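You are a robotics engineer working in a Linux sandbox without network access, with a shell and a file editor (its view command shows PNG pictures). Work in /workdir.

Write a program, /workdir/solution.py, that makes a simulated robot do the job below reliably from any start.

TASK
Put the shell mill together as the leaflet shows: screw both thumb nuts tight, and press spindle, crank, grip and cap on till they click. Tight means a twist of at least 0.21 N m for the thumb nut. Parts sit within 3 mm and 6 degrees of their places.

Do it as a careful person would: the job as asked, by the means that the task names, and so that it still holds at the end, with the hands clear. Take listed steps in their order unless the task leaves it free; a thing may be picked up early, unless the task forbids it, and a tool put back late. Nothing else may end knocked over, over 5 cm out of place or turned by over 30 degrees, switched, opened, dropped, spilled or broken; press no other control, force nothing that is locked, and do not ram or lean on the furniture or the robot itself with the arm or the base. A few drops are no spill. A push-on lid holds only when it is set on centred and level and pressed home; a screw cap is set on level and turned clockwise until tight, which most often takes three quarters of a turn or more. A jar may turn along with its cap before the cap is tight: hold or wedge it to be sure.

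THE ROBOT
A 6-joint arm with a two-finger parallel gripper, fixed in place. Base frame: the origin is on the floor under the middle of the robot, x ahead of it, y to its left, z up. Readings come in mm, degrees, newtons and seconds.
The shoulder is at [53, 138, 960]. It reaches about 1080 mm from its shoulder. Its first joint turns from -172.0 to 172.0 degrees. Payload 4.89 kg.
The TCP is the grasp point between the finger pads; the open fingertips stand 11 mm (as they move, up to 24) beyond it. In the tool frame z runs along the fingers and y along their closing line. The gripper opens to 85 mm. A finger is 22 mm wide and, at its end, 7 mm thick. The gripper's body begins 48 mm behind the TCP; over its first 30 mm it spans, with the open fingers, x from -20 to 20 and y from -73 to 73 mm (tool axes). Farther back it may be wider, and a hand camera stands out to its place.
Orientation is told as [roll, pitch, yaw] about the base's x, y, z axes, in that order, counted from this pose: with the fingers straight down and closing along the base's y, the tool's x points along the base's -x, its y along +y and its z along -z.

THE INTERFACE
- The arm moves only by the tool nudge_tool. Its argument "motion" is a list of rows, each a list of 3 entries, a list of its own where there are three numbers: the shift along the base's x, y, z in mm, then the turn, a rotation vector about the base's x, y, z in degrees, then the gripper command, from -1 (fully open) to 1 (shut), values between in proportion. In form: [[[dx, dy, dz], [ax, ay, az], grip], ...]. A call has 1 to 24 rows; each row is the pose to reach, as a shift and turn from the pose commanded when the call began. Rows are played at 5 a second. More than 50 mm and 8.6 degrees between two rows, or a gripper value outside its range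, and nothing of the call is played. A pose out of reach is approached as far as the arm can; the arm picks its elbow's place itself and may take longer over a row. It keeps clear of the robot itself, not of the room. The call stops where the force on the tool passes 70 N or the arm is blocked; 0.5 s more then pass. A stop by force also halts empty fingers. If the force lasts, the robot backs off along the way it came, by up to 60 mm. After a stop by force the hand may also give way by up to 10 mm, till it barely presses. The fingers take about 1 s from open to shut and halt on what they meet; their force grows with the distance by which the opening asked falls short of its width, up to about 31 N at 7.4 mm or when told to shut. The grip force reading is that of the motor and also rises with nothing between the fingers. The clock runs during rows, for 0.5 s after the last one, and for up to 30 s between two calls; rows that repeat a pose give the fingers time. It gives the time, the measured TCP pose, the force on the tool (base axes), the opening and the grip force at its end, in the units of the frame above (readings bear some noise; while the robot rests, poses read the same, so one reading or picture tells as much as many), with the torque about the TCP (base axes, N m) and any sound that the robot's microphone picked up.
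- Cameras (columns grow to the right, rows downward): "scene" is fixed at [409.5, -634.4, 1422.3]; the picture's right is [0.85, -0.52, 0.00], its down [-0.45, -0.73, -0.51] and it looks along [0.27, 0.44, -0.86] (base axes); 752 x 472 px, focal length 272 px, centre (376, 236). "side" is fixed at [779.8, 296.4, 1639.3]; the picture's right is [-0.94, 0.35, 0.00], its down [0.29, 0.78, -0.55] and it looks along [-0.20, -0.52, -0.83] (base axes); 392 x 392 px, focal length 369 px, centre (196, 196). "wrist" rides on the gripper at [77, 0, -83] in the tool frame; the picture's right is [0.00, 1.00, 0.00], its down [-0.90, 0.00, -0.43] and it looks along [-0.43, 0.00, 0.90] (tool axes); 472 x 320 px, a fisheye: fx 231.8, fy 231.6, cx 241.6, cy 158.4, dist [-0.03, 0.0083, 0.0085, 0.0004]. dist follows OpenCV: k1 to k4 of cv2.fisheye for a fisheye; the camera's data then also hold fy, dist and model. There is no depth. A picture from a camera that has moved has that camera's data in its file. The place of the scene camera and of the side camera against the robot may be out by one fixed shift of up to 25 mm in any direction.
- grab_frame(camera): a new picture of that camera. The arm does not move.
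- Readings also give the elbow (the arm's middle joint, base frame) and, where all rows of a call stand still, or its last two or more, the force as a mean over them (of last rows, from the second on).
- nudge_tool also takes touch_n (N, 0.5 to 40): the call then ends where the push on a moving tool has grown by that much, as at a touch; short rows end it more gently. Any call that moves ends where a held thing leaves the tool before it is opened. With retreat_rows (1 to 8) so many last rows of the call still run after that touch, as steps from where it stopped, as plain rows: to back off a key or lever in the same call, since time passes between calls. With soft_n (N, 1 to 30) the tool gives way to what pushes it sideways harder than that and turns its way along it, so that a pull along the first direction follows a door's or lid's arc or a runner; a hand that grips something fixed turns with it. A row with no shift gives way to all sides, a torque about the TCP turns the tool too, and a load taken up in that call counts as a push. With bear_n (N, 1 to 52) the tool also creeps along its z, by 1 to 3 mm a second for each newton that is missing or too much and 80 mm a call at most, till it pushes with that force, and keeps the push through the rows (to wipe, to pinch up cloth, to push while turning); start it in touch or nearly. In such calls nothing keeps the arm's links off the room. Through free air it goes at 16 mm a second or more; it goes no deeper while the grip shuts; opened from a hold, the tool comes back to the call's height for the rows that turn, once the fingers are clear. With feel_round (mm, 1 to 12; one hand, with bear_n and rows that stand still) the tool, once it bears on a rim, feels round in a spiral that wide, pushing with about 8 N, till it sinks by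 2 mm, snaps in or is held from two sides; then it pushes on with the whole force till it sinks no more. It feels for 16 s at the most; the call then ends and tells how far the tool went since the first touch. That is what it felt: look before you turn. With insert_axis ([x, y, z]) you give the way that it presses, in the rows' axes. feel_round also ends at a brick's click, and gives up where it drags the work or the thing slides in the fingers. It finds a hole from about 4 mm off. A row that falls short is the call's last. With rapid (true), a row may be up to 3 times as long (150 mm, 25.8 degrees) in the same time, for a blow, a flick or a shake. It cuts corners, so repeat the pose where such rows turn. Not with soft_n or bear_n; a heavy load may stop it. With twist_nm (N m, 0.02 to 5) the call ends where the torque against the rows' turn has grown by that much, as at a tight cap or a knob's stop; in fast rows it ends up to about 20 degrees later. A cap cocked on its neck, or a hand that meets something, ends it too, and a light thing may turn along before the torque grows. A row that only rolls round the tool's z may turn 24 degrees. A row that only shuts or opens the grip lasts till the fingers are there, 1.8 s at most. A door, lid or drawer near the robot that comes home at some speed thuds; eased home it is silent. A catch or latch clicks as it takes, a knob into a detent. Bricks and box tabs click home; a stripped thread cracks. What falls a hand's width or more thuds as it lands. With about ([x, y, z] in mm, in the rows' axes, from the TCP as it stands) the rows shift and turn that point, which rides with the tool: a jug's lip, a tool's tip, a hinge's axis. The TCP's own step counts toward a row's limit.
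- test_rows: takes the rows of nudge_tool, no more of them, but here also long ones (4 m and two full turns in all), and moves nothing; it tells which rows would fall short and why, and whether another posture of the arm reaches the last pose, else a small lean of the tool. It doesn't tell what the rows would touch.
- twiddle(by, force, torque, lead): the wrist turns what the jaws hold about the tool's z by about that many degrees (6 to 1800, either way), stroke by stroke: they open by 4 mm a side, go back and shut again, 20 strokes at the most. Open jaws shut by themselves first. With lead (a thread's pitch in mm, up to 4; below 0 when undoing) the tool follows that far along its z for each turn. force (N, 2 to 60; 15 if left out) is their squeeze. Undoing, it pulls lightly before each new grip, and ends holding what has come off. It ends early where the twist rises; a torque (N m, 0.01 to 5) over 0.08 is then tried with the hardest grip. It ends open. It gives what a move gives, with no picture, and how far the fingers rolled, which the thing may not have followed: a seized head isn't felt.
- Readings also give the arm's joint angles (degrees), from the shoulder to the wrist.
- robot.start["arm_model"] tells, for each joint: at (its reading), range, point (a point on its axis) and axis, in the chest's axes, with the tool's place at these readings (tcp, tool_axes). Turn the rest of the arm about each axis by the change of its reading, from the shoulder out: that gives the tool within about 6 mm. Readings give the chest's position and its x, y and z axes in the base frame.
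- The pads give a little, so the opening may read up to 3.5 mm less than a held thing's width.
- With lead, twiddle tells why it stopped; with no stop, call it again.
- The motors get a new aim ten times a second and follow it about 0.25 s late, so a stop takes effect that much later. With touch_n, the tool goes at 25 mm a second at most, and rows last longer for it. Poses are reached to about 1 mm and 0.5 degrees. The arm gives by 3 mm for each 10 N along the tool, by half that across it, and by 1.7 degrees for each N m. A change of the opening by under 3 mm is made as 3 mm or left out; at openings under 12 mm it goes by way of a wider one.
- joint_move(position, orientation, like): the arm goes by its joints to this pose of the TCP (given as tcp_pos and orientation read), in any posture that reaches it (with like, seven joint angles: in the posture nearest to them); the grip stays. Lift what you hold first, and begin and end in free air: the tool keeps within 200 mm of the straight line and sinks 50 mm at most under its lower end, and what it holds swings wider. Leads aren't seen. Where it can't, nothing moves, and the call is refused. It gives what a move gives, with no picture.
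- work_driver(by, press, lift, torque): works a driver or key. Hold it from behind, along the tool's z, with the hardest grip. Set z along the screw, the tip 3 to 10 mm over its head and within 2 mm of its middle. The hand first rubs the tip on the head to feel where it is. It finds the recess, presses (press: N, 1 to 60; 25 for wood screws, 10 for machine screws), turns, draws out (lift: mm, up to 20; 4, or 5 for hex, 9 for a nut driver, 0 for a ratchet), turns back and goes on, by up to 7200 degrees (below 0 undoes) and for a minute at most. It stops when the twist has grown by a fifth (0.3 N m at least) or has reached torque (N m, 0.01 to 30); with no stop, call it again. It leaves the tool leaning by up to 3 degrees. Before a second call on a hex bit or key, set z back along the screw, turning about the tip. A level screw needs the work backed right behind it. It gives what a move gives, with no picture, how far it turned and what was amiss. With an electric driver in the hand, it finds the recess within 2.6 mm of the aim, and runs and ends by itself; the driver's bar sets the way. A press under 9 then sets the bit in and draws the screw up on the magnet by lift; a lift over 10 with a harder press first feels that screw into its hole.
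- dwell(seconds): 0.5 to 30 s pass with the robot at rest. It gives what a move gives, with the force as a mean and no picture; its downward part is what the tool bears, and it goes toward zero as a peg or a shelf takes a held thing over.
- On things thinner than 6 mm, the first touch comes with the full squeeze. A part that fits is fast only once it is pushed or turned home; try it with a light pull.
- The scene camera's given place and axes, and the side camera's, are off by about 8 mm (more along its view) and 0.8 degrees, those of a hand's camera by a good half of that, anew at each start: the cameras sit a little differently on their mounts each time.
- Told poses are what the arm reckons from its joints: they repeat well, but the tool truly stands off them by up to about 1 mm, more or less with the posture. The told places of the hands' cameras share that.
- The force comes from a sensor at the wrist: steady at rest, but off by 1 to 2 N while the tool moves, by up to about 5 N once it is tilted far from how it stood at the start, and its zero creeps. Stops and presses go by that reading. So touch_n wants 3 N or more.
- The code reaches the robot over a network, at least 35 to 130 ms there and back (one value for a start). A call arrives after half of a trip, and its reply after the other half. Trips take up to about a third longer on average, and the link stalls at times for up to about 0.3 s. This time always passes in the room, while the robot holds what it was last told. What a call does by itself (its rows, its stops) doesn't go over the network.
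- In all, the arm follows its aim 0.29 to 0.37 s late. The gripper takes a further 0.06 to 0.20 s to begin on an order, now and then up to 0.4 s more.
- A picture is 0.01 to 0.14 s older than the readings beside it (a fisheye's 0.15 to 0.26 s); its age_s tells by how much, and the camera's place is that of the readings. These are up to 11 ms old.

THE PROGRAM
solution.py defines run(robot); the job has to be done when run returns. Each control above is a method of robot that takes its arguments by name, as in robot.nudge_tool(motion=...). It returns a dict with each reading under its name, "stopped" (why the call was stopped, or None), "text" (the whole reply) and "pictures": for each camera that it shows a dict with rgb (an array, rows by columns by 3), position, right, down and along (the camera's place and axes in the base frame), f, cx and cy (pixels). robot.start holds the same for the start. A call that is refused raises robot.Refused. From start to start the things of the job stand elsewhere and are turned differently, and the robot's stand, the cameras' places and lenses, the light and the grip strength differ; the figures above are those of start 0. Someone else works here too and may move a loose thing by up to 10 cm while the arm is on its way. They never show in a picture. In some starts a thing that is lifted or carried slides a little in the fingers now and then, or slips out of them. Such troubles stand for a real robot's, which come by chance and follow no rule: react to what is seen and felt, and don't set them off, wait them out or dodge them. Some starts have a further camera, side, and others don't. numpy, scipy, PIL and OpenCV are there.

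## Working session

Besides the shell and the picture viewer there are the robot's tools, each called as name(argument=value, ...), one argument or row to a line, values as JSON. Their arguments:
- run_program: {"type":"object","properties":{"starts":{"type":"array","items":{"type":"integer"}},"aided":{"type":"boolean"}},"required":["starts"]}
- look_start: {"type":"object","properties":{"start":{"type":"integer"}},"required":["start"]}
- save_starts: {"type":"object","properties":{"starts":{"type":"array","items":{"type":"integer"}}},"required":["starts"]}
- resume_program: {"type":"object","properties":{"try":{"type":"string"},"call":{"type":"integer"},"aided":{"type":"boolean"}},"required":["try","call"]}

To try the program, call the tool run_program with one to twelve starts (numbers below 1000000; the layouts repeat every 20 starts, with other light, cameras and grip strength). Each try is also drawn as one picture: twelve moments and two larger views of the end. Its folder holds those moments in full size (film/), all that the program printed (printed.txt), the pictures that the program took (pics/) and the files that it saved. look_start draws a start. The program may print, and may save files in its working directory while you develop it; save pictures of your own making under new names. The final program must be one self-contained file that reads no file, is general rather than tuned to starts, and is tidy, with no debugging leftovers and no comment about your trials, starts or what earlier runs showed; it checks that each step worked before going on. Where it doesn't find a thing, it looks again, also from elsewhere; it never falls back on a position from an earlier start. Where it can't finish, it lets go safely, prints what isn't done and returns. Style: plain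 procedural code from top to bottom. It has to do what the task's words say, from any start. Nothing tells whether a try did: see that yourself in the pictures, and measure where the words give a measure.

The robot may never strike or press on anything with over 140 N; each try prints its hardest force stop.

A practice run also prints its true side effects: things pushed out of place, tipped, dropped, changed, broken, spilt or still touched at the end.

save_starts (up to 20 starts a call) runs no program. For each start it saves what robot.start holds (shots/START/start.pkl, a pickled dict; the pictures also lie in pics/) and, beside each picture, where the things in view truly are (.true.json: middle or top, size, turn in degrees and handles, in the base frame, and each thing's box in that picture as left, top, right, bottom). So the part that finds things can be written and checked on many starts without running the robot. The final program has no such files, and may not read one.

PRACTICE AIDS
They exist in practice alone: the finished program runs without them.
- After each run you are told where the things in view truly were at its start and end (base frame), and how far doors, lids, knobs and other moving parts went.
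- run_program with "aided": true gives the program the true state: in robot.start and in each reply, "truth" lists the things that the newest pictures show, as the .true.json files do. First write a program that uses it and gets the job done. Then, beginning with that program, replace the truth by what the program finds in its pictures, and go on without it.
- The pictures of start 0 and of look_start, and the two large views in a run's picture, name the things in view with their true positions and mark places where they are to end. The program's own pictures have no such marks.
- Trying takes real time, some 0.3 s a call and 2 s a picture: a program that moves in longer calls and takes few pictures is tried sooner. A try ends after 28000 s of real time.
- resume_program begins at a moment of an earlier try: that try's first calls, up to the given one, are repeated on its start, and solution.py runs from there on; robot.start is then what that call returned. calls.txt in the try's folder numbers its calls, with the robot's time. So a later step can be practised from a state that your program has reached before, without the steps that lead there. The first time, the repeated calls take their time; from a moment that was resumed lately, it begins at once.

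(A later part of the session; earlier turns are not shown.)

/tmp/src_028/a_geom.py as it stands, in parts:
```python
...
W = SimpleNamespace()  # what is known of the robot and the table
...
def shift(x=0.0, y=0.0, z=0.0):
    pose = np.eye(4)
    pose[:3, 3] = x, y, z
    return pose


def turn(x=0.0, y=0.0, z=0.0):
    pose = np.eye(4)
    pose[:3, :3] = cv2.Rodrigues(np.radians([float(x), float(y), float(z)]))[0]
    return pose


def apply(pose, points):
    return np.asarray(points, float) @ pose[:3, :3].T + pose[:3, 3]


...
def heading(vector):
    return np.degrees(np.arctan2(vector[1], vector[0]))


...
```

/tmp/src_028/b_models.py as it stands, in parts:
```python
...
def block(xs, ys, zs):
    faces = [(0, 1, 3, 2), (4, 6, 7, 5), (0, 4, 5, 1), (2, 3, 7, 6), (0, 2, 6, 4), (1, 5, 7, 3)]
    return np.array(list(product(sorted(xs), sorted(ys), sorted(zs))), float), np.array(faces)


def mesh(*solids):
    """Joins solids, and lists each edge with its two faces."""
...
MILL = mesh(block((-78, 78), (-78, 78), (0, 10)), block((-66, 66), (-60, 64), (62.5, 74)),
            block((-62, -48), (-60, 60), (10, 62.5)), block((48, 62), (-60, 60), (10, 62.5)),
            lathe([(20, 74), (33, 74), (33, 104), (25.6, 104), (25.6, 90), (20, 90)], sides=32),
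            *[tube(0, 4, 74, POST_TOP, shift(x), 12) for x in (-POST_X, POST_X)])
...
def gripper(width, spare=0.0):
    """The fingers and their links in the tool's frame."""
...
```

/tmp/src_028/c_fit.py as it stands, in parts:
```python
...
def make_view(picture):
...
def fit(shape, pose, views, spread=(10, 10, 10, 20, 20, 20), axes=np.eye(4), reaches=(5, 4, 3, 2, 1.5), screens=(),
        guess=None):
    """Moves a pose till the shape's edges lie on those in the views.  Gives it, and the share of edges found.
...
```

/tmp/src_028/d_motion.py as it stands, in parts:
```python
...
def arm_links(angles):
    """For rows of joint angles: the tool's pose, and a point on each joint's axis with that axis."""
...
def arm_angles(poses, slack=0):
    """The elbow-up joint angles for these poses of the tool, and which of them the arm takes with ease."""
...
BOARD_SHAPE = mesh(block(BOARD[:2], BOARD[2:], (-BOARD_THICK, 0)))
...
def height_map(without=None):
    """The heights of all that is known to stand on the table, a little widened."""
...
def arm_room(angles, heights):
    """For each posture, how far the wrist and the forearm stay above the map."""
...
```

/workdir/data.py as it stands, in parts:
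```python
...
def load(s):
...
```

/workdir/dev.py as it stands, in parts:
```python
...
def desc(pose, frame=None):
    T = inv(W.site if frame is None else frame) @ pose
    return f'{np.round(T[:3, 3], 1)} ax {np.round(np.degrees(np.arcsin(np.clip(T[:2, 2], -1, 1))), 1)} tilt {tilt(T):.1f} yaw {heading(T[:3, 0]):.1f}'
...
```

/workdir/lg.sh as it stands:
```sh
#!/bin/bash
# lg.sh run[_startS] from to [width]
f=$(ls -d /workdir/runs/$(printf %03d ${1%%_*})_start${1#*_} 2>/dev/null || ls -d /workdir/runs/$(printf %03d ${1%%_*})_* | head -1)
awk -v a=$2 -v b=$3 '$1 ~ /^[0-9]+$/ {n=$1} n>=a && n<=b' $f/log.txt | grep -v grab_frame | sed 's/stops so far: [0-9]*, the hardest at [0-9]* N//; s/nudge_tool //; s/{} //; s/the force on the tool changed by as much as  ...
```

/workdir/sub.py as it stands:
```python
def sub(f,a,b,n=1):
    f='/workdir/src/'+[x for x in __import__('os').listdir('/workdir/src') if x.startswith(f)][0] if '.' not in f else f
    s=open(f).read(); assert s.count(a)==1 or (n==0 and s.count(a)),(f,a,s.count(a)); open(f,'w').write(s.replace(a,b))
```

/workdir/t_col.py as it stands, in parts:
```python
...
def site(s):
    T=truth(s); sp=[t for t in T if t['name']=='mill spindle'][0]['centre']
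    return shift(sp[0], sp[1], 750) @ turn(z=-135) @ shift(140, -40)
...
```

```bash
cd /workdir && grep -h "# found\|# board\|# cal\|# site" runs/028_start19/log.txt | head -40 | cut -c1-150; ls runs/028_start19 | head -50; ls runs/028_start19/pics | head -30; cat t_find.py | head -60
```

```text
   # board [ 504.59 -358.44  755.8 ] -135.3995739950447 0.5688533362171905 0.48707291940289005
   # cal 0.7147631367524654 [-6.5  9.2 -4.8] ax [-0. -0.] tilt 0.0 yaw 0.1 [-0.62  1.78 11.48] [-0.05  0.44  0.26] [0.56 0.23 0.04]
   # site [-2.7  7.1  0. ] ax [-0. -0.] tilt 0.0 yaw 0.8
   # found drawer [-321.7 -154.1   -0.1] ax [ 0.1 -0.6] tilt 0.7 yaw -23.3 127
   # found hopper [162.8  68.8   0.9] ax [-0.1  0.5] tilt 0.5 yaw 2.9 84
   # found bar [177.8 -85.9   1.3] ax [ 1.3 -0.7] tilt 1.4 yaw 71.5 189
   # found crank [318.3  97.5   8.5] ax [  0.8 -62.9] tilt 117.1 yaw -176.8 29
   # found nut [251.3 -97.7   0.5] ax [ 0.1 -3.9] tilt 3.9 yaw 26.7 40
   # found nut [314.   55.3   1.8] ax [0.3 3.5] tilt 3.6 yaw -18.3 33
   # found holder [-143.5   44.3    1.3] ax [0.  0.4] tilt 0.4 yaw 1.1 53
   # found grip [390.3 -21.5   1.1] ax [-47.5  40.2] tilt 78.6 yaw 138.7 35
   # found spacer [ 276.2 -165.8    0.8] ax [-0.1 -0.6] tilt 0.6 yaw 0.3 32
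   # found cap [-395.6   65.4   -9.9] ax [-1.3  0.7] tilt 1.5 yaw -3.8 23
   # found ring [-150.1 -176.9    0.7] ax [ 0.4 -0.7] tilt 0.8 yaw -17.2 49
   # found cone [-291.5    1.9    1.4] ax [-0.7 -0.6] tilt 0.9 yaw 1.2 40
   # found spring [244.   -0.6   7.4] ax [-76.4   5.7] tilt 77.6 yaw -165.6 14
   # found crank [ 233.2 -174.1   10.7] ax [  0.9 -72.6] tilt 72.6 yaw -178.8 30
   # found spring [ 315.  -174.1    6.8] ax [ -0.6 -71.3] tilt 71.3 yaw -96.4 8
   # found spring [-223.3  122.3   -7.9] ax [10.  -4.9] tilt 11.1 yaw -6.4 14
   # found crank [329.7  94.5  18. ] ax [  1.  -65.2] tilt 114.7 yaw -176.9 33
   # found crank [105.2  86.5  24.2] ax [  0.7 -63.1] tilt 116.9 yaw 2.0 20
   # found crank [-210.8   84.2   15. ] ax [  0.9 -60.6] tilt 119.4 yaw -1.5 20
   # found crank [ 179.1 -174.3   12. ] ax [  0.8 -66.3] tilt 66.3 yaw -0.4 9
   # found grip [390.2 -21.9   1.8] ax [-46.6  41.5] tilt 79.6 yaw -162.1 31
   # found cap [-395.4   65.4  -10.2] ax [-1.1  0.3] tilt 1.2 yaw -1.4 23
   # found crank [132.6  89.8  20.9] ax [  0.9 -66.7] tilt 113.3 yaw 1.2 20
   # found grip [391.8 -21.1   1.7] ax [-47.6  41.9] tilt 84.2 yaw 143.8 27
   # found cap [-395.3   66.2  -12.2] ax [-0.8  0.8] tilt 1.1 yaw 4.8 24
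   # found crank [ 175.5 -175.8    8.5] ax [  0.8 -65.9] tilt 65.9 yaw 0.2 3
   # found grip [390.1 -21.7   1.9] ax [-46.3  42.1] tilt 80.3 yaw -173.5 32
   # found cap [-395.9   65.2   -9.6] ax [-0.4  1.1] tilt 1.2 yaw -1.6 23
   # found crank [ 216.9 -174.8   10.1] ax [  0.9 -71.2] tilt 71.2 yaw 0.2 14
   # found grip [392.  -21.1   1.6] ax [-47.5  41.3] tilt 81.9 yaw 130.4 29
   # found cap [-395.4   66.7  -12.8] ax [-0.5  0.5] tilt 0.8 yaw 3.8 19
   # found crank [ 165.1 -172.8   15.2] ax [-0.7 66.4] tilt 113.6 yaw 0.0 12
   # found grip [390.4 -21.5   1.6] ax [-46.9  41.5] tilt 80.2 yaw 119.7 33
   # found cap [-395.5   65.2  -10.1] ax [-1.2  1.7] tilt 2.1 yaw -0.7 23
   # found crank [328.   97.2  11.2] ax [  1.1 -66.3] tilt 113.7 yaw -174.9 16
   # found grip [391.8 -20.9   1.4] ax [-47.6  41.1] tilt 81.2 yaw 127.3 30
   # found cap [-395.1   66.1  -11.9] ax [-0.8  1.2] tilt 1.5 yaw 7.9 26
calls.txt
d038_drawer.jpg
d044_hand_drawer.jpg
d047_hand_drawer.jpg
d059_check_drawer.jpg
d067_spindle.jpg
d073_hand_spindle.jpg
d076_hand_spindle.jpg
d086_check_spindle.jpg
d094_spring.jpg
d096_spring.jpg
d098_spring.jpg
d116_spring.jpg
d118_spring.jpg
d121_spring.jpg
d139_spring.jpg
d146_hand_spring.jpg
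d149_hand_spring.jpg
d158_check_spring.jpg
d166_cone.jpg
d172_hand_cone.jpg
d175_hand_cone.jpg
d190_check_cone.jpg
d198_ring.jpg
d204_hand_ring.jpg
d207_hand_ring.jpg
d218_check_ring.jpg
d226_hopper.jpg
d232_hand_hopper.jpg
d235_hand_hopper.jpg
d243_check_hopper.jpg
d251_bar.jpg
d257_hand_bar.jpg
d260_hand_bar.jpg
d270_check_bar.jpg
d278_nut.jpg
d284_hand_nut.jpg
d287_hand_nut.jpg
d304_check_nut.jpg
d312_nut.jpg
d318_hand_nut.jpg
d321_hand_nut.jpg
d361_check_nut.jpg
d369_spacer.jpg
d375_hand_spacer.jpg
d378_hand_spacer.jpg
d386_check_spacer.jpg
d394_crank.jpg
d396_crank.jpg
d398_crank.jpg
000_scene.json
000_scene.png
000_side.json
000_side.png
000_wrist.json
000_wrist.png
002_wrist.json
002_wrist.png
005_wrist.json
005_wrist.png
008_wrist.json
008_wrist.png
010_wrist.json
010_wrist.png
013_wrist.json
013_wrist.png
015_wrist.json
015_wrist.png
018_wrist.json
018_wrist.png
020_wrist.json
020_wrist.png
023_wrist.json
023_wrist.png
025_wrist.json
025_wrist.png
028_wrist.json
028_wrist.png
030_wrist.json
030_wrist.png
from data import *
def err(p,things):
    ts=[t for t in things if NAMES[t['name']]==p.kind]
    if not ts: return f'{p.kind}{apply(inv(W.site),p.pose[:3,3]).round()}', False
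    m=apply(p.pose,SHAPES[p.kind].middle); t=min(ts,key=lambda t:norm(m-t['centre'])); e=norm(m-t['centre']); a=tilt(p.pose)
    da=min(abs(a-t['tilt']),abs(180-a-t['tilt'])) if p.kind in('spring','spacer','bar') else abs(a-t['tilt'])
    return f"{p.kind} e{e:.1f} tilt {a:.0f}/{t['tilt']:.0f}", e>4.5 or (da>8 and p.kind not in ('spring','nut'))
if __name__=='__main__':
  import os; W.verbose=os.environ.get('V')
  for s in map(int,sys.argv[2:]):
    d=load(s); t0=time.time(); W.fixed=ground(floor_plan()).astype(np.float32)
    P=apply(inv(W.site)@d.leaf,skin(LEAFLET,3)); np.maximum.at(W.fixed,cells(P),P[:,2]+10); W.fixed=cv2.dilate(W.fixed,np.ones((3,3),np.uint8))
    W.parts=[SimpleNamespace(kind='mill',name='mill',pose=W.mill)]
    k=int(sys.argv[1]); find_parts([k for k in LOOKS if k!='spindle']+['nut'],d.survey[7*k:7*k+7])
    r=[(err(p,d.things),p.dbg) for p in W.parts[1:]]
    print(s,len(r),f'{time.time()-t0:.0f}s',' | '.join(f'{e[0]} {g}' for e,g in r if e[1] or (e[0].startswith('holder') and abs(apply(inv(W.site),[p for p in W.parts if p.kind=='holder'][0].pose[:3,3])-[-140,40,0]).max()>3)).replace('np.float64',''),flush=True)
    pickle.dump(W.parts,open(f'v/parts{s}.pkl','wb'))
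```

```bash
cd /workdir && ./lg.sh 28_14 386 400 230; ./lg.sh 28_7 208 226 230
```

```text
386 8 t 1128.8 p [ -2. -54.3 272.8] F [ 0.5 0.1 -0.1] T [0.05, -0.05, 0.01] w 85.2 0.0 
388 10 t 1131.7 p [ -2.1 34.6 278.4] F [ 0.7 -0.1 0.3] T [0.06, -0.1, -0.1] w 85.2 0.2 
 # DONE crank 
390 18 t 1136.2 p [418.9 48. 70.9] F [-0. -0. 0.1] T [0.0, -0.01, -0.01] w 85.2 0.0 
392 12 t 1139.6 p [392. 21. 72.2] F [ 0.1 0.2 -0.1] T [0.02, -0.03, -0.01] w 85.2 0.1 
 # examine grip [429.8 29.9 0.4] ax [-78.7 -2.2] tilt 78.9 yaw -167.0 [0.82 0.88] gap -0.5 TRUTH-off [ 0.1 0.4 -0.5] tilt 80 
 # take grip [ 0. 0. 29.] 345 20 hand tilt 59 45.6 3.9
394 24 t 1147.2 p [352. 21.3 119.6] F [0.8 1.4 0.3] T [0.13, -0.08, -0.18] w 45.2 0.1 
395 6 t 1149.1 p [362.2 24.3 108.7] F [ 0.6 1.1 -0.1] T [0.06, -0.06, -0.15] w 45.2 0.1 the wrist leant on something, up to 75 N | hardest press of base, trunk or arm so far: 71 N | stopped in row 3: the arm was blocked (hand on s
 # TROUBLE Trouble('stopped in row 3: the arm was blocked (hand on something outside); the commanded pose is now the measured one')
396 13 t 1152.6 p [390.4 38.3 72.9] F [0.1 0.4 0.1] T [0.04, -0.01, -0.03] w 45.2 0.0 hardest press of base, trunk or arm so far: 71 N
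398 15 t 1156.5 p [408.2 9.8 73.1] F [-0.1 -0.1 -0. ] T [-0.01, 0.01, 0.01] w 45.2 0.1 hardest press of base, trunk or arm so far: 71 N
 # examine grip [430. 29.8 0.8] ax [-80.3 -1.7] tilt 80.4 yaw -115.4 [0.9 0.77] gap 0.0 TRUTH-off [-0. 0.4 -0.4] tilt 80 
 # take grip [ 0. 0. 29.] 345 35 hand tilt 45 45.6 6.0
400 21 t 1163.5 p [358. 29.1 48.4] F [0.8 1.1 0.2] T [0.16, -0.09, -0.13] w 45.2 0.1 hardest press of base, trunk or arm so far: 71 N
 # DONE hopper 
209 16 t 437.2 p [377.7 91.2 124.1] F [-0.5 -0.4 0.6] T [-0.13, 0.08, 0.01] w 84.8 0.0 
211 12 t 440.7 p [307. 74.9 121.6] F [-0.3 0.3 0.3] T [-0.01, 0.05, 0.0] w 84.8 0.0 
 # examine bar [346.5 73.2 -2.6] ax [38. 3.3] tilt 38.2 yaw 95.3 [0.76 0.53] gap 0.5 TRUTH-off [ 1.2 0.6 -0.7] tilt 39 
 # take bar [-48. 0. 5.] 0 0 hand tilt 20 38 8.5
213 20 t 447.1 p [377.5 28.5 64.7] F [-0.5 -1.1 0.8] T [-0.17, 0.01, -0.05] w 37.6 0.1 
 # still there 0.76 [-0.07 -0.18 -0.03]
215 8 {'touch_n': 8} t 449.6 p [364.5 26.6 30.2] F [-0.2 -0.8 0.7] T [-0.12, 0.0, -0.03] w 37.6 0.0 
216 4 {'touch_n': 6} t 451.1 p [362. 26.9 22.3] F [-0.4 -0.1 0.8] T [-0.08, 0.08, 0.0] w 37.6 0.1 
217 3 {'soft_n': 8} t 452.7 p [362.4 26.6 23.4] F [-0.4 -0.8 1.2] T [-0.11, 0.04, -0.04] w 0.0 33.2 stopped in row 1: the held thing left the tool; the commanded pose is now the measured one
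218 3 t 454.7 p [362.5 26.9 24.5] F [ 0. -0.8 3.6] T [-0.15, 0.0, -0.05] w 38.9 0.0 
219 7 t 456.8 p [372.2 27.7 51.4] F [-0.4 -1.1 0.3] T [-0.14, -0.03, -0.07] w 37.9 0.2 
 # TROUBLE Trouble('the bar could not be gripped')
220 11 t 459.9 p [344.7 79.3 127.4] F [-0.8 0.8 0. ] T [0.01, 0.17, 0.01] w 37.9 0.1 
222 15 t 464.0 p [316.8 20.2 111.7] F [ 0.6 -0.4 -0.2] T [0.0, -0.12, 0.05] w 37.9 0.0 
 # examine bar [364.3 75.7 -9.9] ax [ 0. -0.] tilt 0.0 yaw -84.8 [0.75 0.91] gap 0.1 TRUTH-off [ 0.5 -0.2 -0.5] tilt 0 
 # take bar [30. 0. 10.] 0 0 hand tilt 0 30 0.5
224 22 t 470.6 p [366.1 45.2 62.6] F [-0.5 -0.2 0.6] T [-0.07, 0.03, 0.0] w 30.0 0.0 
225 4 t 472.1 p [366.9 45.7 61.5] F [-0.4 -0. 0.1] T [-0.04, 0.05, 0.0] w 30.0 0.0 
 # still there 0.67 [ 0.08 -0. 0.24]
```

```bash
cd /workdir && for f in runs/02[5-8]_*/log.txt; do echo "$(echo $f | cut -d/ -f2) $(grep -m1 '# site' $f | sed 's/ax.*tilt 0.0//; s/# site//') | $(grep -m1 '# cal' $f | sed 's/ax.*tilt 0.0//; s/# cal//')"; done | sed 's/  */ /g' | cut -c1-150; cat data.py | head -40; cat t_dry.py | head -50
```

```text
025_start40 [0.9 0.2 0. ] yaw -0.1 | 0.7246952943827257 [ 6.8 -5.1 6.2] yaw -0.3 [-3.75 -2.72 -6.77] [-0.06 -0.25 0.1 ] [ 0.12 -0.97 0.15]
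025_start43 [0.6 1. 0. ] yaw -0.1 | 0.7198844733152242 [3.1 3.5 1.4] yaw -0.2 [-1.46 1.03 2.04] [-0.11 -0.14 0.06] [0.84 0.27 0.04]
025_start44 [-0.1 -1.2 0. ] yaw -0.1 | 0.7454007746093457 [-2.8 -3.2 2.1] yaw -0.0 [ 4.77 0.7 -0.08] [ 0.31 -0.1 -0.18] [0.78 0.56 0.12]
025_start45 [-0.9 -0.6 0. ] yaw -0.0 | 0.7000725229481332 [ 1.1 1.6 -0.2] yaw -0.1 [-2.36 1.13 2.72] [ 0. -0.01 0.08] [ 0.41 -1.03 0.08]
025_start46 [-0.3 0.7 0. ] yaw -0.0 | 0.7507511153330172 [-8.5 4.7 1.3] yaw 0.0 [2.14 2.8 3.17] [-0.06 0.42 0.22] [-1. -0.3 0.01]
025_start48 [-0.2 0.4 0. ] yaw -0.1 | 0.7330269011454762 [-3.2 -4.5 9.1] yaw -0.1 [-1.38 0.47 -8.31] [-0.03 0.26 0.17] [0.73 0.68 0.12]
025_start49 [-0.6 0.1 0. ] yaw -0.0 | 0.7471785404852404 [-4. 3. 5.7] yaw 0.0 [ 0.74 4.35 -2.24] [-0.17 0.2 0.13] [0.42 0.68 0.2 ]
025_start50 [1.3 0.4 0. ] yaw -0.0 | 0.7397540747986908 [0.7 3.1 9.1] yaw -0.2 [ 2.46 1.8 -4.89] [-0.56 -0.15 0. ] [-0.11 -0.97 0.12]
025_start51 [ 1.5 -0.2 0. ] yaw 0.1 | 0.6734482997249855 [ 3.7 -5.4 -0.3] yaw 0.1 [ 0.32 -3.64 -0.73] [ 0.2 -0.22 -0.09] [-0.14 -0.7 0.06]
025_start54 [1.3 0.9 0. ] yaw -0.1 | 0.7624164657643027 [-3.2 1.7 3.6] yaw 0.1 [ 4.27 1.53 -0.92] [ 0.01 0.03 -0.22] [0.8 0.81 0.14]
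025_start55 [1. 1.2 0. ] yaw -0.1 | 0.7249071351695144 [-1.5 -1.7 -1.6] yaw -0.2 [-3.14 -5.24 2.38] [-0.06 0.26 0.39] [-0.99 0.22 0.1 ]
025_start56 [0.5 0.5 0. ] yaw -0.0 | 0.7324373865372814 [-4.2 6. -0.6] yaw -0.1 [3.35 2.2 4.31] [-0.19 0.09 0.14] [-0.57 0.84 0.17]
026_start60 [0.3 1. 0. ] yaw -0.1 | 0.7372955696927771 [-4.6 6.5 -0.6] yaw 0.0 [-0.2 2.73 5.99] [-0.08 0.32 0.05] [0.34 0.95 0.12]
026_start61 [ 1.6 -0.4 0. ] yaw -0.1 | 0.7329924404801806 [3.6 0.5 1.2] yaw 0.1 [2.02 1.21 1.32] [ 0.08 -0.29 -0.34] [0.47 0.92 0.21]
026_start62 [-0.3 -0. 0. ] yaw -0.1 | 0.7280893499974955 [-3. 4.2 -3.7] yaw 0.2 [1.21 2.04 8.66] [ 0.22 0.17 -0.07] [ 0.24 -0.95 0.07]
026_start63 [ 1.4 -0.2 0. ] yaw -0.0 | 0.7262391216520868 [1.6 5.2 0. ] yaw 0.2 [-1.68 2.44 4.5 ] [-0.17 0.13 -0.19] [ 0.97 0.28 -0. ]
026_start64 [ 1. -2.3 0. ] yaw -0.4 | 0.6909580046147671 [ 2.3 -10.8 8.3] yaw -0.3 [ 0.25 -2.67 -10.9 ] [ 0.13 -0.18 -0.03] [-0.74 -0.87 -0. ]
026_start65 [1.1 0.5 0. ] yaw -0.0 | 0.7498856314950291 [1.8 4.5 4.1] yaw -0.1 [2.27 1.35 0.91] [-0.32 -0.21 0.01] [0.42 0.48 0.05]
026_start66 [ 0.5 -0.1 0. ] yaw -0.1 | 0.7391822315236178 [ 0.1 -1.9 1.5] yaw -0.7 [-0.6 0.02 0.25] [-0.03 0.11 0.14] [0.81 0.76 0.19]
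026_start67 [ 2. -1.2 0. ] yaw -0.0 | 0.7198284397233321 [ 3. -7.9 11.3] yaw -0.0 [ -3.74 0.65 -10.47] [0.01 0.16 0.06] [1.07 0.53 0.14]
026_start68 [-1.2 0.2 0. ] yaw -0.1 | 0.7635526071295569 [-7.3 -4.2 7.6] yaw 0.0 [ 0.09 2.46 -6.24] [0.16 0.43 0.2 ] [-0.53 0.62 0.11]
026_start69 [0.6 0.6 0. ] yaw -0.1 | 0.7333848649628126 [-4.5 2. 3.5] yaw 0.0 [ 0.85 3.04 -1.17] [0.05 0.34 0.1 ] [-0.98 -0. 0.03]
026_start70 [ 0.1 -0.1 0. ] yaw -0.1 | 0.699323821007724 [-3.8 -5.6 8.3] yaw 0.1 [ 1.17 -0.75 -7.06] [-0.08 0.21 -0.14] [ 0.63 -0.69 -0.06]
026_start71 [0.4 0.4 0. ] yaw -0.0 | 0.6871830490672064 [-6.4 1.4 -1.6] yaw 0.2 [3.21 0.09 2.97] [ 0.06 0.33 -0.09] [-0.71 0.03 -0.03]
027_start61 [1.8 0. 0. ] yaw -0.1 | 0.7386286543271364 [4. 0.5 0.8] yaw 0.1 [1.91 1.49 1.07] [ 0.15 -0.29 -0.35] [0.46 0.93 0.19]
027_start65 [1.5 0.7 0. ] yaw 0.0 | 0.7443452008702119 [1.5 4.4 4. ] yaw -0.0 [1.97 1.48 0.9 ] [-0.28 -0.14 -0. ] [0.44 0.46 0.02]
028_start1 [-0.5 -0.6 0. ] yaw -0.0 | 0.7310729628204874 [ 1.3 -6.6 5.7] yaw -0.1 [-1.38 -0.04 -6.03] [ 0.19 -0.07 0.08] [-0.65 -0.39 -0.02]
028_start13 [-1.1 0. 0. ] yaw -0.1 | 0.7206343078003006 [-6.1 -5.6 0.5] yaw 0.2 [ 2.91 -4.54 -1.17] [ 0.1 0.17 -0.15] [0.47 0.68 0.03]
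028_start14 [0.3 0.8 0. ] yaw -0.2 | 0.7085030901068008 [ 1.7 -1.5 4.9] yaw 0.1 [-2.21 -2.63 -3.21] [-0.28 0.02 -0.27] [-0.64 -0.08 -0.02]
028_start17 [0.4 0.4 0. ] yaw -0.0 | 0.7490490570919761 [-6.8 1.9 5.8] yaw -0.1 [-0.65 3.06 -2.05] [-0.06 0.51 0.31] [-0.77 0.5 0.07]
028_start18 [ 1.1 -1.8 0. ] yaw -0.1 | 0.6928728921221183 [-0.9 0.2 4.1] yaw -0.2 [-2.1 2.87 -0.99] [-0.04 0.22 0.2 ] [ 0.97 -0.47 0.28]
028_start19 [-2.7 7.1 0. ] yaw 0.8 | 0.7147631367524654 [-6.5 9.2 -4.8] yaw 0.1 [-0.62 1.78 11.48] [-0.05 0.44 0.26] [0.56 0.23 0.04]
028_start2 [-1.4 0.9 0. ] yaw 0.1 | 0.7279122953875856 [-4.9 4.1 2.2] yaw 0.0 [ 1.77 -0.66 4.48] [-0.29 0.34 0.22] [-0.15 -0.66 -0.13]
028_start54 [1.3 0.8 0. ] yaw -0.1 | 0.7663821177780171 [-3.1 1.7 3.6] yaw 0.1 [ 4.18 1.53 -1.15] [-0.01 0.04 -0.23] [0.79 0.8 0.09]
028_start61 [ 0.9 -0.1 0. ] yaw -0.0 | 0.7375614761997903 [3.4 0.5 1.7] yaw 0.1 [2.34 1.37 0.98] [ 0.11 -0.38 -0.31] [0.47 0.96 0.15]
028_start62 [-0.3 -0. 0. ] yaw -0.0 | 0.7239285844025036 [-2.5 4.4 -3.9] yaw 0.2 [1.23 2.19 8.64] [ 0.24 0.18 -0.05] [ 0.21 -0.91 0.09]
028_start67 [ 1.9 -1.4 0. ] yaw -0.0 | 0.714346635586962 [ 2.8 -8. 11.4] yaw 0.0 [ -3.62 0.48 -10.5 ] [-0.03 0.15 0.08] [1.07 0.52 0.11]
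028_start7 [1.1 0.3 0. ] yaw -0.0 | 0.7077268614131764 [1.5 1.8 2.2] yaw 0.1 [-1.28 -0.39 1.32] [-0.17 0. -0.19] [0.7 0.8 0.01]
import pickle,sys,glob,time
exec(''.join(open(f).read() for f in sorted(glob.glob('/workdir/src/*.py'))))
exec(open('/workdir/dev.py').read())
def load(s):
    d=pickle.load(open(glob.glob(f'/workdir/runs/01[67]_start{20+s}/data.pkl')[0],'rb'))
    st=pickle.load(open(f'/workdir/shots/{s}/start.pkl','rb'))
    W.arm,W.chest=st['arm_model'],shift(*st['chest position'])
    W.mount,W.mill,W.site=d['mount'],d['mill'],d['mill'].copy(); W.parts=[]; W.held=None; W.width=85
    for k in ('over','survey','cal','close'):
        vs=[]
        for x in d[k]:
            v=make_view(x['lens']); v.screens=[(mesh(*gripper(x['width'], 1.0), block((-22, 22), (-75, 75), (-70, -44))), v.tool)]; v.hand=[*gripper(x['width'], 1.0), block((-22, 22), (-75, 75), (-70, -44))]; v.truth=x['truth']; v.kind=x.get('kind'); v.centre=x.get('centre'); vs.append(v)
        d[k]=vs
    P=apply(W.site,[(x,y,0) for x in range(-300,301,20) for y in range(-170,-90,20)])
    W.white=np.log(np.median(np.vstack([v.image[tuple(project(v,P).astype(int)[in_picture(v,project(v,P))].T[::-1])] for v in d['over']]),0)+6)
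    things=[]
    for v in d['survey'][::-1]:
        for t in v.truth:
            if t['name'] in NAMES and sum(o['name']==t['name'] for o in things)<1+(t['name']=='thumb nut') and all(norm(np.subtract(o['centre'],t['centre']))>12 for o in things): things.append(t)
    d['things']=things
    return SimpleNamespace(**d)
def show(ims,cols,name='a',k=1):
    ims=[np.clip(i,0,255).astype(np.uint8) for i in ims]; ims=[np.dstack([i]*3) if i.ndim==2 else i for i in ims]
    while len(ims)%cols: ims.append(ims[0]*0)
    im=np.vstack([np.hstack(ims[i:i+cols]) for i in range(0,len(ims),cols)])[:,:,::-1]
    cv2.imwrite(f'/workdir/v/{name}.png',cv2.resize(im,None,fx=k,fy=k,interpolation=cv2.INTER_CUBIC if k>1 else cv2.INTER_AREA))
def crop(v,c,r,size=100,im=None):
    p=project(v,np.array(c,float)); k=size/(2*r*v.lens['f']/norm(v.pose[:3,3]-c))
    return cv2.warpAffine(v.image if im is None else im,np.array([[-k,0,size/2+k*p[0]],[0,-k,size/2+k*p[1]]]),(size,size),flags=cv2.INTER_CUBIC if im is None else cv2.INTER_NEAREST)
# planning only: no physics, no pictures
import pickle,sys,glob,time,os
exec(''.join(open(f).read() for f in sorted(glob.glob('/workdir/src/*.py'))))
exec(open('/workdir/dev.py').read())
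LOG=[]
def say(*a):
    if a[0] in ('set down','TROUBLE','drag') or a[0]=='take' and (a[6]>0 and a[1] not in('spring','cone','ring','hopper','grip') or a[6]>50 or a[8]>13): LOG.append(' '.join(str(x) for x in a))
def keep(t): return ''
def miss(*a): return ''
def play(poses,opening=None,rest=0,**k):
    W.opening=W.opening if opening is None else opening
    W.aim=W.tool=list(poses)[-1]; W.angles=arm_angles([W.aim])[0][0]; W.width=W.opening if W.opening or not W.expect else W.expect; W.force=np.zeros(3); W.rows+=len(poses)+rest+4
    W.clicks+=1
def snap(): return SimpleNamespace(tool=W.tool,pose=W.tool@CAMERA)
def fit(shape,pose,*a,**k): return pose,1.
def examine(part):
    views=[]
    for pitch in (88,50): views.append(look(viewpoint(apply(part.pose,SHAPES[part.kind].middle),150+.6*max(SHAPES[part.kind].size),pitch,views,part)))
def seen_in_hand(v): return W.in_hand,1.
def follow_mill(v): return 1.
def draw_all(*a): return ''
def tighten(*a): pass
class R:
    def twiddle(s,**k): return {'fingers rolled':900,'stopped':None}
def note(r): return r
def true_pose(k): return ''
def mill_views(): return []
def survey(): raise Trouble('survey')
_take,_let=take,let_go
def take(p,g,o): W.expect=g.width; _take(p,g,o)
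def let_go(*a): W.expect=0; _let(*a)
def recover(t): raise t
if __name__=='__main__':
  for s in map(int,sys.argv[2:]):
    vars(W).update(pickle.load(open(f'v/world{s}.pkl','rb'))); W.robot=R(); W.fallen=None; W.troubles=[]; W.random=np.random.default_rng(0); [setattr(p,'bad_holds',[]) for p in W.parts]; W.opening=85; W.expect=0; W.clicks=0; W.rows=0; LOG.clear(); t0=time.time()
    play([W.site@shift(300,-50,227)@hand(0)])
    for name in PLACES:
        try: do_step(name)
        except Trouble as t:
            part=min([p for p in W.parts if p.kind==kind_of(name) and not p.name] or W.parts,key=lambda p:tilt(p.pose))
            LOG.append(f'!!! {name}: {t} {desc(part.pose)}'); W.held=None; W.expect=0; part.name,part.seat=name,PLACES[name]; place_mill(W.mill); play([W.site@shift(0,-50,327)@hand(0)])
    print(s,f'{time.time()-t0:.0f}s rows {W.rows}'); print('\n'.join('     '+l for l in LOG if sys.argv[1]=='v' or '!!!' in l),flush=True)
```

```bash
cd /workdir && ls runs/028_start19/pics | grep png | head -24 | tr '\n' ' '; cat runs/028_start19/pics/002_wrist.json; ./lg.sh 28_19 0 36 120 | head -30
```

```text
000_scene.png 000_side.png 000_wrist.png 002_wrist.png 005_wrist.png 008_wrist.png 010_wrist.png 013_wrist.png 015_wrist.png 018_wrist.png 020_wrist.png 023_wrist.png 025_wrist.png 028_wrist.png 030_wrist.png 033_wrist.png 035_wrist.png 038_wrist.png 041_wrist.png 043_wrist.png 046_wrist.png 048_wrist.png 051_wrist.png 056_wrist.png {"position": [452.7, -181.6, 1205.3], "right": [0.7084, 0.7059, -0.0011], "down": [0.6821, -0.6841, 0.2585], "along": [0.1817, -0.1838, -0.966], "f": 231.8, "cx": 241.6, "cy": 158.4, "fy": 231.6, "dist": [-0.03, 0.0083, 0.0085, 0.0004], "model": "fisheye", "age_s": 0.223}1 12 t 4.6 p [ -89.7 -118. 344. ] F [-0.5 -0.1 0.3] T [-0.01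, 0.03, 0.0] w 85.2 0.1 
3 10 t 7.6 p [ 60. -138.9 382.1] F [ 1. -0.3 -0.2] T [0.05, -0.12, 0.04] w 85.2 0.1 
 # board [ 504.59 -358.44 755.8 ] -135.3995739950447 0.5688533362171905 0.48707291940289005
5 18 t 13.0 p [ 9. 3.1 231.9] F [ 0.4 -0.4 0.8] T [0.01, -0.08, 0.02] w 85.2 0.0 
7 11 t 16.1 p [ 54.5 -29.5 214.1] F [ 0.9 -0.4 -0.5] T [0.07, -0.17, 0.01] w 85.2 0.1 
9 14 t 19.8 p [ -2.8 -72.2 207.9] F [1.7 0. 0.1] T [0.13, -0.18, 0.11] w 85.2 0.0 
11 14 t 23.6 p [-60.1 -29.4 214.2] F [0.7 0.1 0.8] T [0.09, -0.08, 0.04] w 85.2 0.1 
13 11 t 26.7 p [-14.7 3. 231.4] F [ 0.1 -0.7 -0.1] T [-0.03, -0.06, -0.01] w 85.2 0.0 
15 18 t 31.2 p [ -2.7 36.7 227.9] F [-0.8 -0. 0.8] T [-0.08, 0.04, 0.06] w 85.2 0.0 
 # cal 0.7147631367524654 [-6.5 9.2 -4.8] ax [-0. -0.] tilt 0.0 yaw 0.1 [-0.62 1.78 11.48] [-0.05 0.44 0.26] [0.56 0.23 
 # site [-2.7 7.1 0. ] ax [-0. -0.] tilt 0.0 yaw 0.8
17 19 t 36.2 p [-402.9 -50.5 226.8] F [ 0.6 -0.4 -0.2] T [0.01, -0.12, 0.0] w 85.2 0.0 
19 9 t 39.0 p [-273.6 -50. 226.8] F [-0.5 -0.4 -0.1] T [-0.06, 0.03, 0.01] w 85.2 0.1 
21 9 t 41.8 p [-143.5 -50.2 226.8] F [-0.3 -0.4 0. ] T [-0.05, 0.01, 0.0] w 85.2 0.1 
23 9 t 44.5 p [-13.6 -50.8 226.9] F [ 0.2 -0.6 0.2] T [-0.03, -0.09, -0.02] w 85.2 0.0 
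25 9 t 47.3 p [116.5 -50.6 227.2] F [ 0. -0.4 -0.1] T [-0.02, -0.01, -0.03] w 85.2 0.1 
27 9 t 50.0 p [246.6 -50.4 226.9] F [-0.2 -0.4 0.2] T [-0.03, 0.01, -0.01] w 85.2 0.0 
29 9 t 52.8 p [377. -50.8 227.3] F [-0.1 -0.3 0. ] T [-0.01, 0.0, 0.0] w 85.2 0.0 
 # mill [-2.9 7.1 0. ] ax [-0. -0.] tilt 0.0 yaw 0.9 False 0.7
 # found drawer [-321.7 -154.1 -0.1] ax [ 0.1 -0.6] tilt 0.7 yaw -23.3 127
 # found hopper [162.8 68.8 0.9] ax [-0.1 0.5] tilt 0.5 yaw 2.9 84
 # found bar [177.8 -85.9 1.3] ax [ 1.3 -0.7] tilt 1.4 yaw 71.5 189
 # found crank [318.3 97.5 8.5] ax [ 0.8 -62.9] tilt 117.1 yaw -176.8 29
 # found nut [251.3 -97.7 0.5] ax [ 0.1 -3.9] tilt 3.9 yaw 26.7 40
 # found nut [314. 55.3 1.8] ax [0.3 3.5] tilt 3.6 yaw -18.3 33
 # found holder [-143.5 44.3 1.3] ax [0. 0.4] tilt 0.4 yaw 1.1 53
 # found grip [390.3 -21.5 1.1] ax [-47.5 40.2] tilt 78.6 yaw 138.7 35
 # found spacer [ 276.2 -165.8 0.8] ax [-0.1 -0.6] tilt 0.6 yaw 0.3 32
 # found cap [-395.6 65.4 -9.9] ax [-1.3 0.7] tilt 1.5 yaw -3.8 23
 # found ring [-150.1 -176.9 0.7] ax [ 0.4 -0.7] tilt 0.8 yaw -17.2 49
```

```bash
cd /workdir && cat > replay.py <<'EOF'
import pickle,sys,glob,time,json,os
exec(''.join(open(f).read() for f in sorted(glob.glob('/workdir/src/*.py'))))
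exec(open('/workdir/dev.py').read())
VERB=[0]
def say(*a):
    if VERB[0]: print('   #',*a)
def draw_all(*a): return ''
def keep_views(*a): return ''
def getview(f,width=85):
    p=json.load(open(f[:-4]+'.json')); p['rgb']=cv2.imread(f)[:,:,::-1].copy()
    v=make_view(p); v.hand=[*gripper(width, 1.0), block((-22, 22), (-75, 75), (-70, -44))]; v.screens=[(mesh(*v.hand), v.tool)]; return v
def load_run(d,tag='drawer'):
    vars(W).update(pickle.load(open(f'{d}/state_{tag}.pkl','rb'))); W.troubles=[]; W.robot=SimpleNamespace(truth=[],n=0)
    return sorted(glob.glob(d+'/pics/*_wrist.png'))
EOF
cat > t_site.py <<'EOF'
from replay import *
for d in sys.argv[1:]:
    if not os.path.exists(d+'/state_drawer.pkl'): continue
    fs=load_run(d); V=[getview(f) for f in fs[1:16]]; over,cal,sur=V[:2],V[2:8],V[8:15]
    mill=fit(MILL,W.mill,cal,(3,3,.01,.01,.01,2))[0]
    out=[]
    rng=np.random.default_rng(0)
    for name,vs,reaches in (('over',over,(3,2,1.5)),('all',over+cal,(8,6,4,3,2,1.5)),('sur',sur,(8,6,4,3,2,1.5))):
        for st in (mill,mill@shift(3,-7)@turn(z=-.8)):
            p,s=fit(BOARD_SHAPE,st,vs,(5,5,.01,.01,.01,1),reaches=reaches,screens=[(MILL,mill)])
            o=inv(mill)@p; out.append(f'{o[0,3]:5.1f}{o[1,3]:5.1f}{heading(o[:3,0]):5.1f} {s:.2f}')
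    print(d[5:].ljust(12),' | '.join(out),flush=True)
EOF
python3 t_site.py runs/028_* runs/026_start6[047] runs/025_start5*
```

```text
028_start1     0.5  0.6  0.0 0.77 |   1.6 -2.2 -0.8 0.59 |   0.2  0.1  0.1 0.73 |   0.2  0.1  0.1 0.73 |  -0.5 -0.1  0.1 0.68 |  -0.5 -0.1  0.1 0.68
028_start13    1.0 -0.0  0.1 0.75 |   1.4 -1.2 -0.3 0.65 |   0.2 -0.3  0.0 0.71 |   0.2 -0.3  0.0 0.71 |  -0.0 -0.2  0.3 0.68 |  -0.0 -0.2  0.3 0.68
028_start14   -0.3 -0.8  0.2 0.77 |  -0.1 -1.1  0.1 0.71 |  -0.5 -0.5  0.2 0.75 |  -0.5 -0.5  0.2 0.75 |  -1.1  0.1  0.2 0.69 |  -1.1  0.1  0.2 0.69
028_start17   -0.5 -0.3  0.0 0.80 |  -0.1 -2.9 -0.6 0.66 |  -0.4 -0.5  0.0 0.79 |  -0.4 -0.5  0.0 0.79 |  -0.3 -0.3 -0.2 0.74 |  -0.3 -0.3 -0.2 0.74
028_start18   -1.1  1.8  0.1 0.77 |  -0.2 -1.9 -0.9 0.57 |  -0.7  0.8  0.1 0.63 |  -0.6  0.8  0.1 0.63 |   0.0  0.5 -0.3 0.61 |   0.0  0.5 -0.3 0.61
028_start19    2.2 -0.6  0.0 0.73 |   2.4 -3.5 -0.7 0.51 |   1.4 -0.6  0.1 0.70 |   1.4 -0.6  0.1 0.70 |   0.0 -0.3  0.2 0.64 |   0.0 -0.3  0.2 0.64
028_start2     1.2 -0.9 -0.1 0.69 |   2.0 -2.1 -0.4 0.61 |   0.5 -0.8 -0.0 0.67 |   0.5 -0.8 -0.0 0.67 |  -0.3  0.0 -0.0 0.58 |  -0.3  0.0 -0.0 0.58
028_start54   -1.3 -0.8  0.1 0.80 |  -0.8 -2.7 -0.3 0.68 |  -1.4 -0.6  0.1 0.78 |  -1.4 -0.6  0.1 0.78 |  -0.9  0.1 -0.1 0.73 |  -0.9  0.1 -0.1 0.73
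028_start61   -0.9  0.2  0.1 0.78 |  -0.8 -0.1 -0.1 0.70 |  -1.0 -0.2  0.1 0.77 |  -1.0 -0.2  0.1 0.77 |  -0.0  0.2  0.2 0.70 |  -0.0  0.2  0.2 0.70
028_start62    0.2  0.1  0.0 0.78 |   1.6 -3.0 -0.8 0.53 |  -0.2 -0.2  0.0 0.76 |  -0.2 -0.3  0.0 0.76 |   0.2 -0.2  0.1 0.67 |   0.2 -0.2  0.1 0.67
028_start67   -1.9  1.4  0.0 0.78 |  -1.3 -1.3 -0.6 0.65 |  -2.1  0.9  0.1 0.66 |  -2.1  0.9  0.1 0.66 |  -0.3  0.4 -0.3 0.58 |  -0.3  0.4 -0.3 0.58
028_start7    -1.1 -0.2  0.0 0.76 |  -0.7 -0.9 -0.2 0.68 |  -1.0 -0.6  0.1 0.72 |  -1.0 -0.6  0.1 0.72 |  -0.6 -0.2  0.0 0.67 |  -0.6 -0.2  0.0 0.67
026_start60   -0.3 -1.0  0.1 0.81 |  -0.3 -1.0  0.1 0.80 |  -0.8 -0.6  0.0 0.79 |  -0.8 -0.6  0.0 0.79 |  -0.5 -0.0 -0.1 0.79 |  -0.5 -0.0 -0.1 0.79
026_start64   -0.7  1.0  0.1 0.77 |  -0.2 -1.3 -0.5 0.62 |  -0.3  0.5  0.1 0.63 |  -0.3  0.5  0.1 0.63 |   0.5  0.7 -0.1 0.61 |   0.5  0.7 -0.1 0.61
026_start67   -1.9  1.1  0.0 0.79 |  -1.4 -1.4 -0.5 0.65 |  -2.1  0.7  0.1 0.67 |  -2.1  0.7  0.1 0.67 |  -0.3 -0.1 -0.3 0.59 |  -0.3 -0.1 -0.3 0.59
025_start50   -1.3 -0.3  0.0 0.78 |  -0.6 -2.2 -0.4 0.69 |  -1.3 -0.3  0.0 0.75 |  -1.3 -0.3  0.0 0.75 |  -0.9  0.4 -0.1 0.68 |  -0.9  0.4 -0.1 0.67
025_start51   -1.5  0.2 -0.0 0.80 |  -1.5  0.2 -0.0 0.80 |  -1.6 -0.2 -0.0 0.76 |  -1.6 -0.2 -0.0 0.76 |  -0.4  0.4 -0.3 0.68 |  -0.4  0.4 -0.3 0.68
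025_start54   -1.4 -0.9  0.1 0.79 |  -0.8 -3.1 -0.4 0.69 |  -1.5 -0.7  0.1 0.76 |  -1.5 -0.7  0.1 0.76 |  -0.8  0.3 -0.1 0.70 |  -0.8  0.3 -0.1 0.70
025_start55   -1.0 -1.2  0.1 0.78 |  -0.9 -1.6 -0.2 0.65 |  -1.1 -0.8  0.0 0.75 |  -1.1 -0.8  0.0 0.75 |  -1.0 -0.1 -0.3 0.71 |  -1.0 -0.1 -0.3 0.71
025_start56   -0.5 -0.5  0.0 0.85 |  -0.5 -0.5  0.0 0.84 |  -0.8 -0.6  0.0 0.80 |  -0.8 -0.6  0.0 0.80 |  -0.4  0.0 -0.1 0.82 |  -0.4  0.0 -0.1 0.82
```

```bash
cd /workdir && cat > /tmp/p1.py <<'EOF'
from sub import sub
sub('g_','''    board = shift(z=W.mill[2, 3] - W.site[2, 3]) @ W.site
    W.site, _ = fit(BOARD_SHAPE, board, overviews, (5, 5, 0.01, 0.01, 0.01, 1), reaches=(3, 2, 1.5))
''','''    fits = [fit(BOARD_SHAPE, guess, overviews + views, (5, 5, 0.01, 0.01, 0.01, 1), reaches=(8, 6, 4, 3, 2, 1.5), screens=[(MILL, W.mill)])
            for guess in (W.mill, shift(z=W.mill[2, 3] - W.site[2, 3]) @ W.site)]
    W.site, _ = max(fits, key=lambda one: one[1])
''')
sub('e_uparts','''    for _ in range(4):
        i, j = np.unravel''','''    for _ in range(4 + W.searches):
        i, j = np.unravel''')
EOF
PYTHONPATH=. python3 /tmp/p1.py; grep -n "^39[3-6]" runs/028_start14/calls.txt | cut -c1-400; grep "^395" runs/028_start14/log.txt | cut -c1-600; ls runs/028_start14/film | head -20
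```

```text
393:393 1139.7 s grab_frame
394:394 1147.2 s nudge_tool
395:395 1149.1 s nudge_tool
396:396 1152.6 s nudge_tool
395 nudge_tool 6 {} t 1149.1 p [362.2  24.3 108.7] F [ 0.6  1.1 -0.1] T [0.06, -0.06, -0.15] w 45.2 0.1 the wrist leant on something, up to 75 N | hardest press of base, trunk or arm so far: 71 N | stopped in row 3: the arm was blocked (hand on something outside); the commanded pose is now the measured one
00_0s.png
01_27s.png
02_94s.png
03_125s.png
04_190s.png
05_239s.png
06_335s.png
07_418s.png
08_671s.png
09_898s.png
10_1177s.png
11_1263s.png
```

```bash
cd /workdir && cat > t_x.py <<'EOF'
from replay import *
fs=load_run('runs/028_start14','crank')
f=[f for f in fs if int(os.path.basename(f)[:3]) in range(392,400)]; print(f)
print([ (p.kind,np.round(apply(inv(W.site),p.pose[:3,3]))) for p in W.parts if not p.name], desc(W.leaflet))
print(W.arm)
part=[p for p in W.parts if p.kind=='grip'][0]
v=getview(f[0]); print(desc(v.tool))
H=height_map()
pose=W.site@shift(429.8,29.9,.4)
for T in (v.tool,):
    a,ok=arm_angles([T]); print(a,ok); t,P,A=arm_links(a); print(np.round(apply(inv(W.site),P[0])), arm_room(a,H))
EOF
python3 t_x.py
```

```text
['runs/028_start14/pics/394_wrist.png']
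[('grip', array([430.,  29.,  -0.])), ('cap', array([-201., -182.,   -0.]))] [-32.3 302.1 -14.9] ax [ 0. -0.] tilt 0.0 yaw 10.3
{'at': [-48.71, 7.95, 0.0, 95.16, 103.12, 90.06, -48.83], 'range': [[-170.0, 170.0], [-95.0, 112.0], [0.0, 0.0], [2.0, 164.0], [-66.0, 273.0], [-170.0, 170.0], [-175.0, 175.0]], 'point': [[60.0, 0.0, 0.0], [163.7, 91.1, 0.0], [163.7, 91.1, 0.0], [104.0, -39.5, 420.9], [356.0, -326.4, 332.0], [451.4, -242.6, 332.0], [517.3, -317.9, 232.0]], 'axis': [[0.0, 0.0, 1.0], [0.7514, 0.6598, 0.0], [0.0, 0.0, 0.0], [0.7514, 0.6598, 0.0], [-0.7514, -0.6598, 0.0], [-0.6598, 0.7514, -0.0002], [-0.0006, -0.0009, -1.0]], 'slides': [False, False, False, False, False, False, False], 'tcp': [517.2, -318.0, 90.0], 'tool_axes': [[-1.0, -0.002, 0.0006], [-0.002, 1.0, -0.0008], [-0.0006, -0.0009, -1.0]]}
[ 197.8 -162.8   34.2] ax [2.2 3.2] tilt 176.1 yaw -78.3
[[-64.92  19.05 131.71 154.48  91.03 -31.55]] [ True]
[[ 168. -626.  210.]
 [  38. -579.  210.]
 [ 209. -493.  611.]
 [ 274. -313.  269.]
 [ 154. -270.  269.]
 [ 192. -171.  176.]] [107.92]
```

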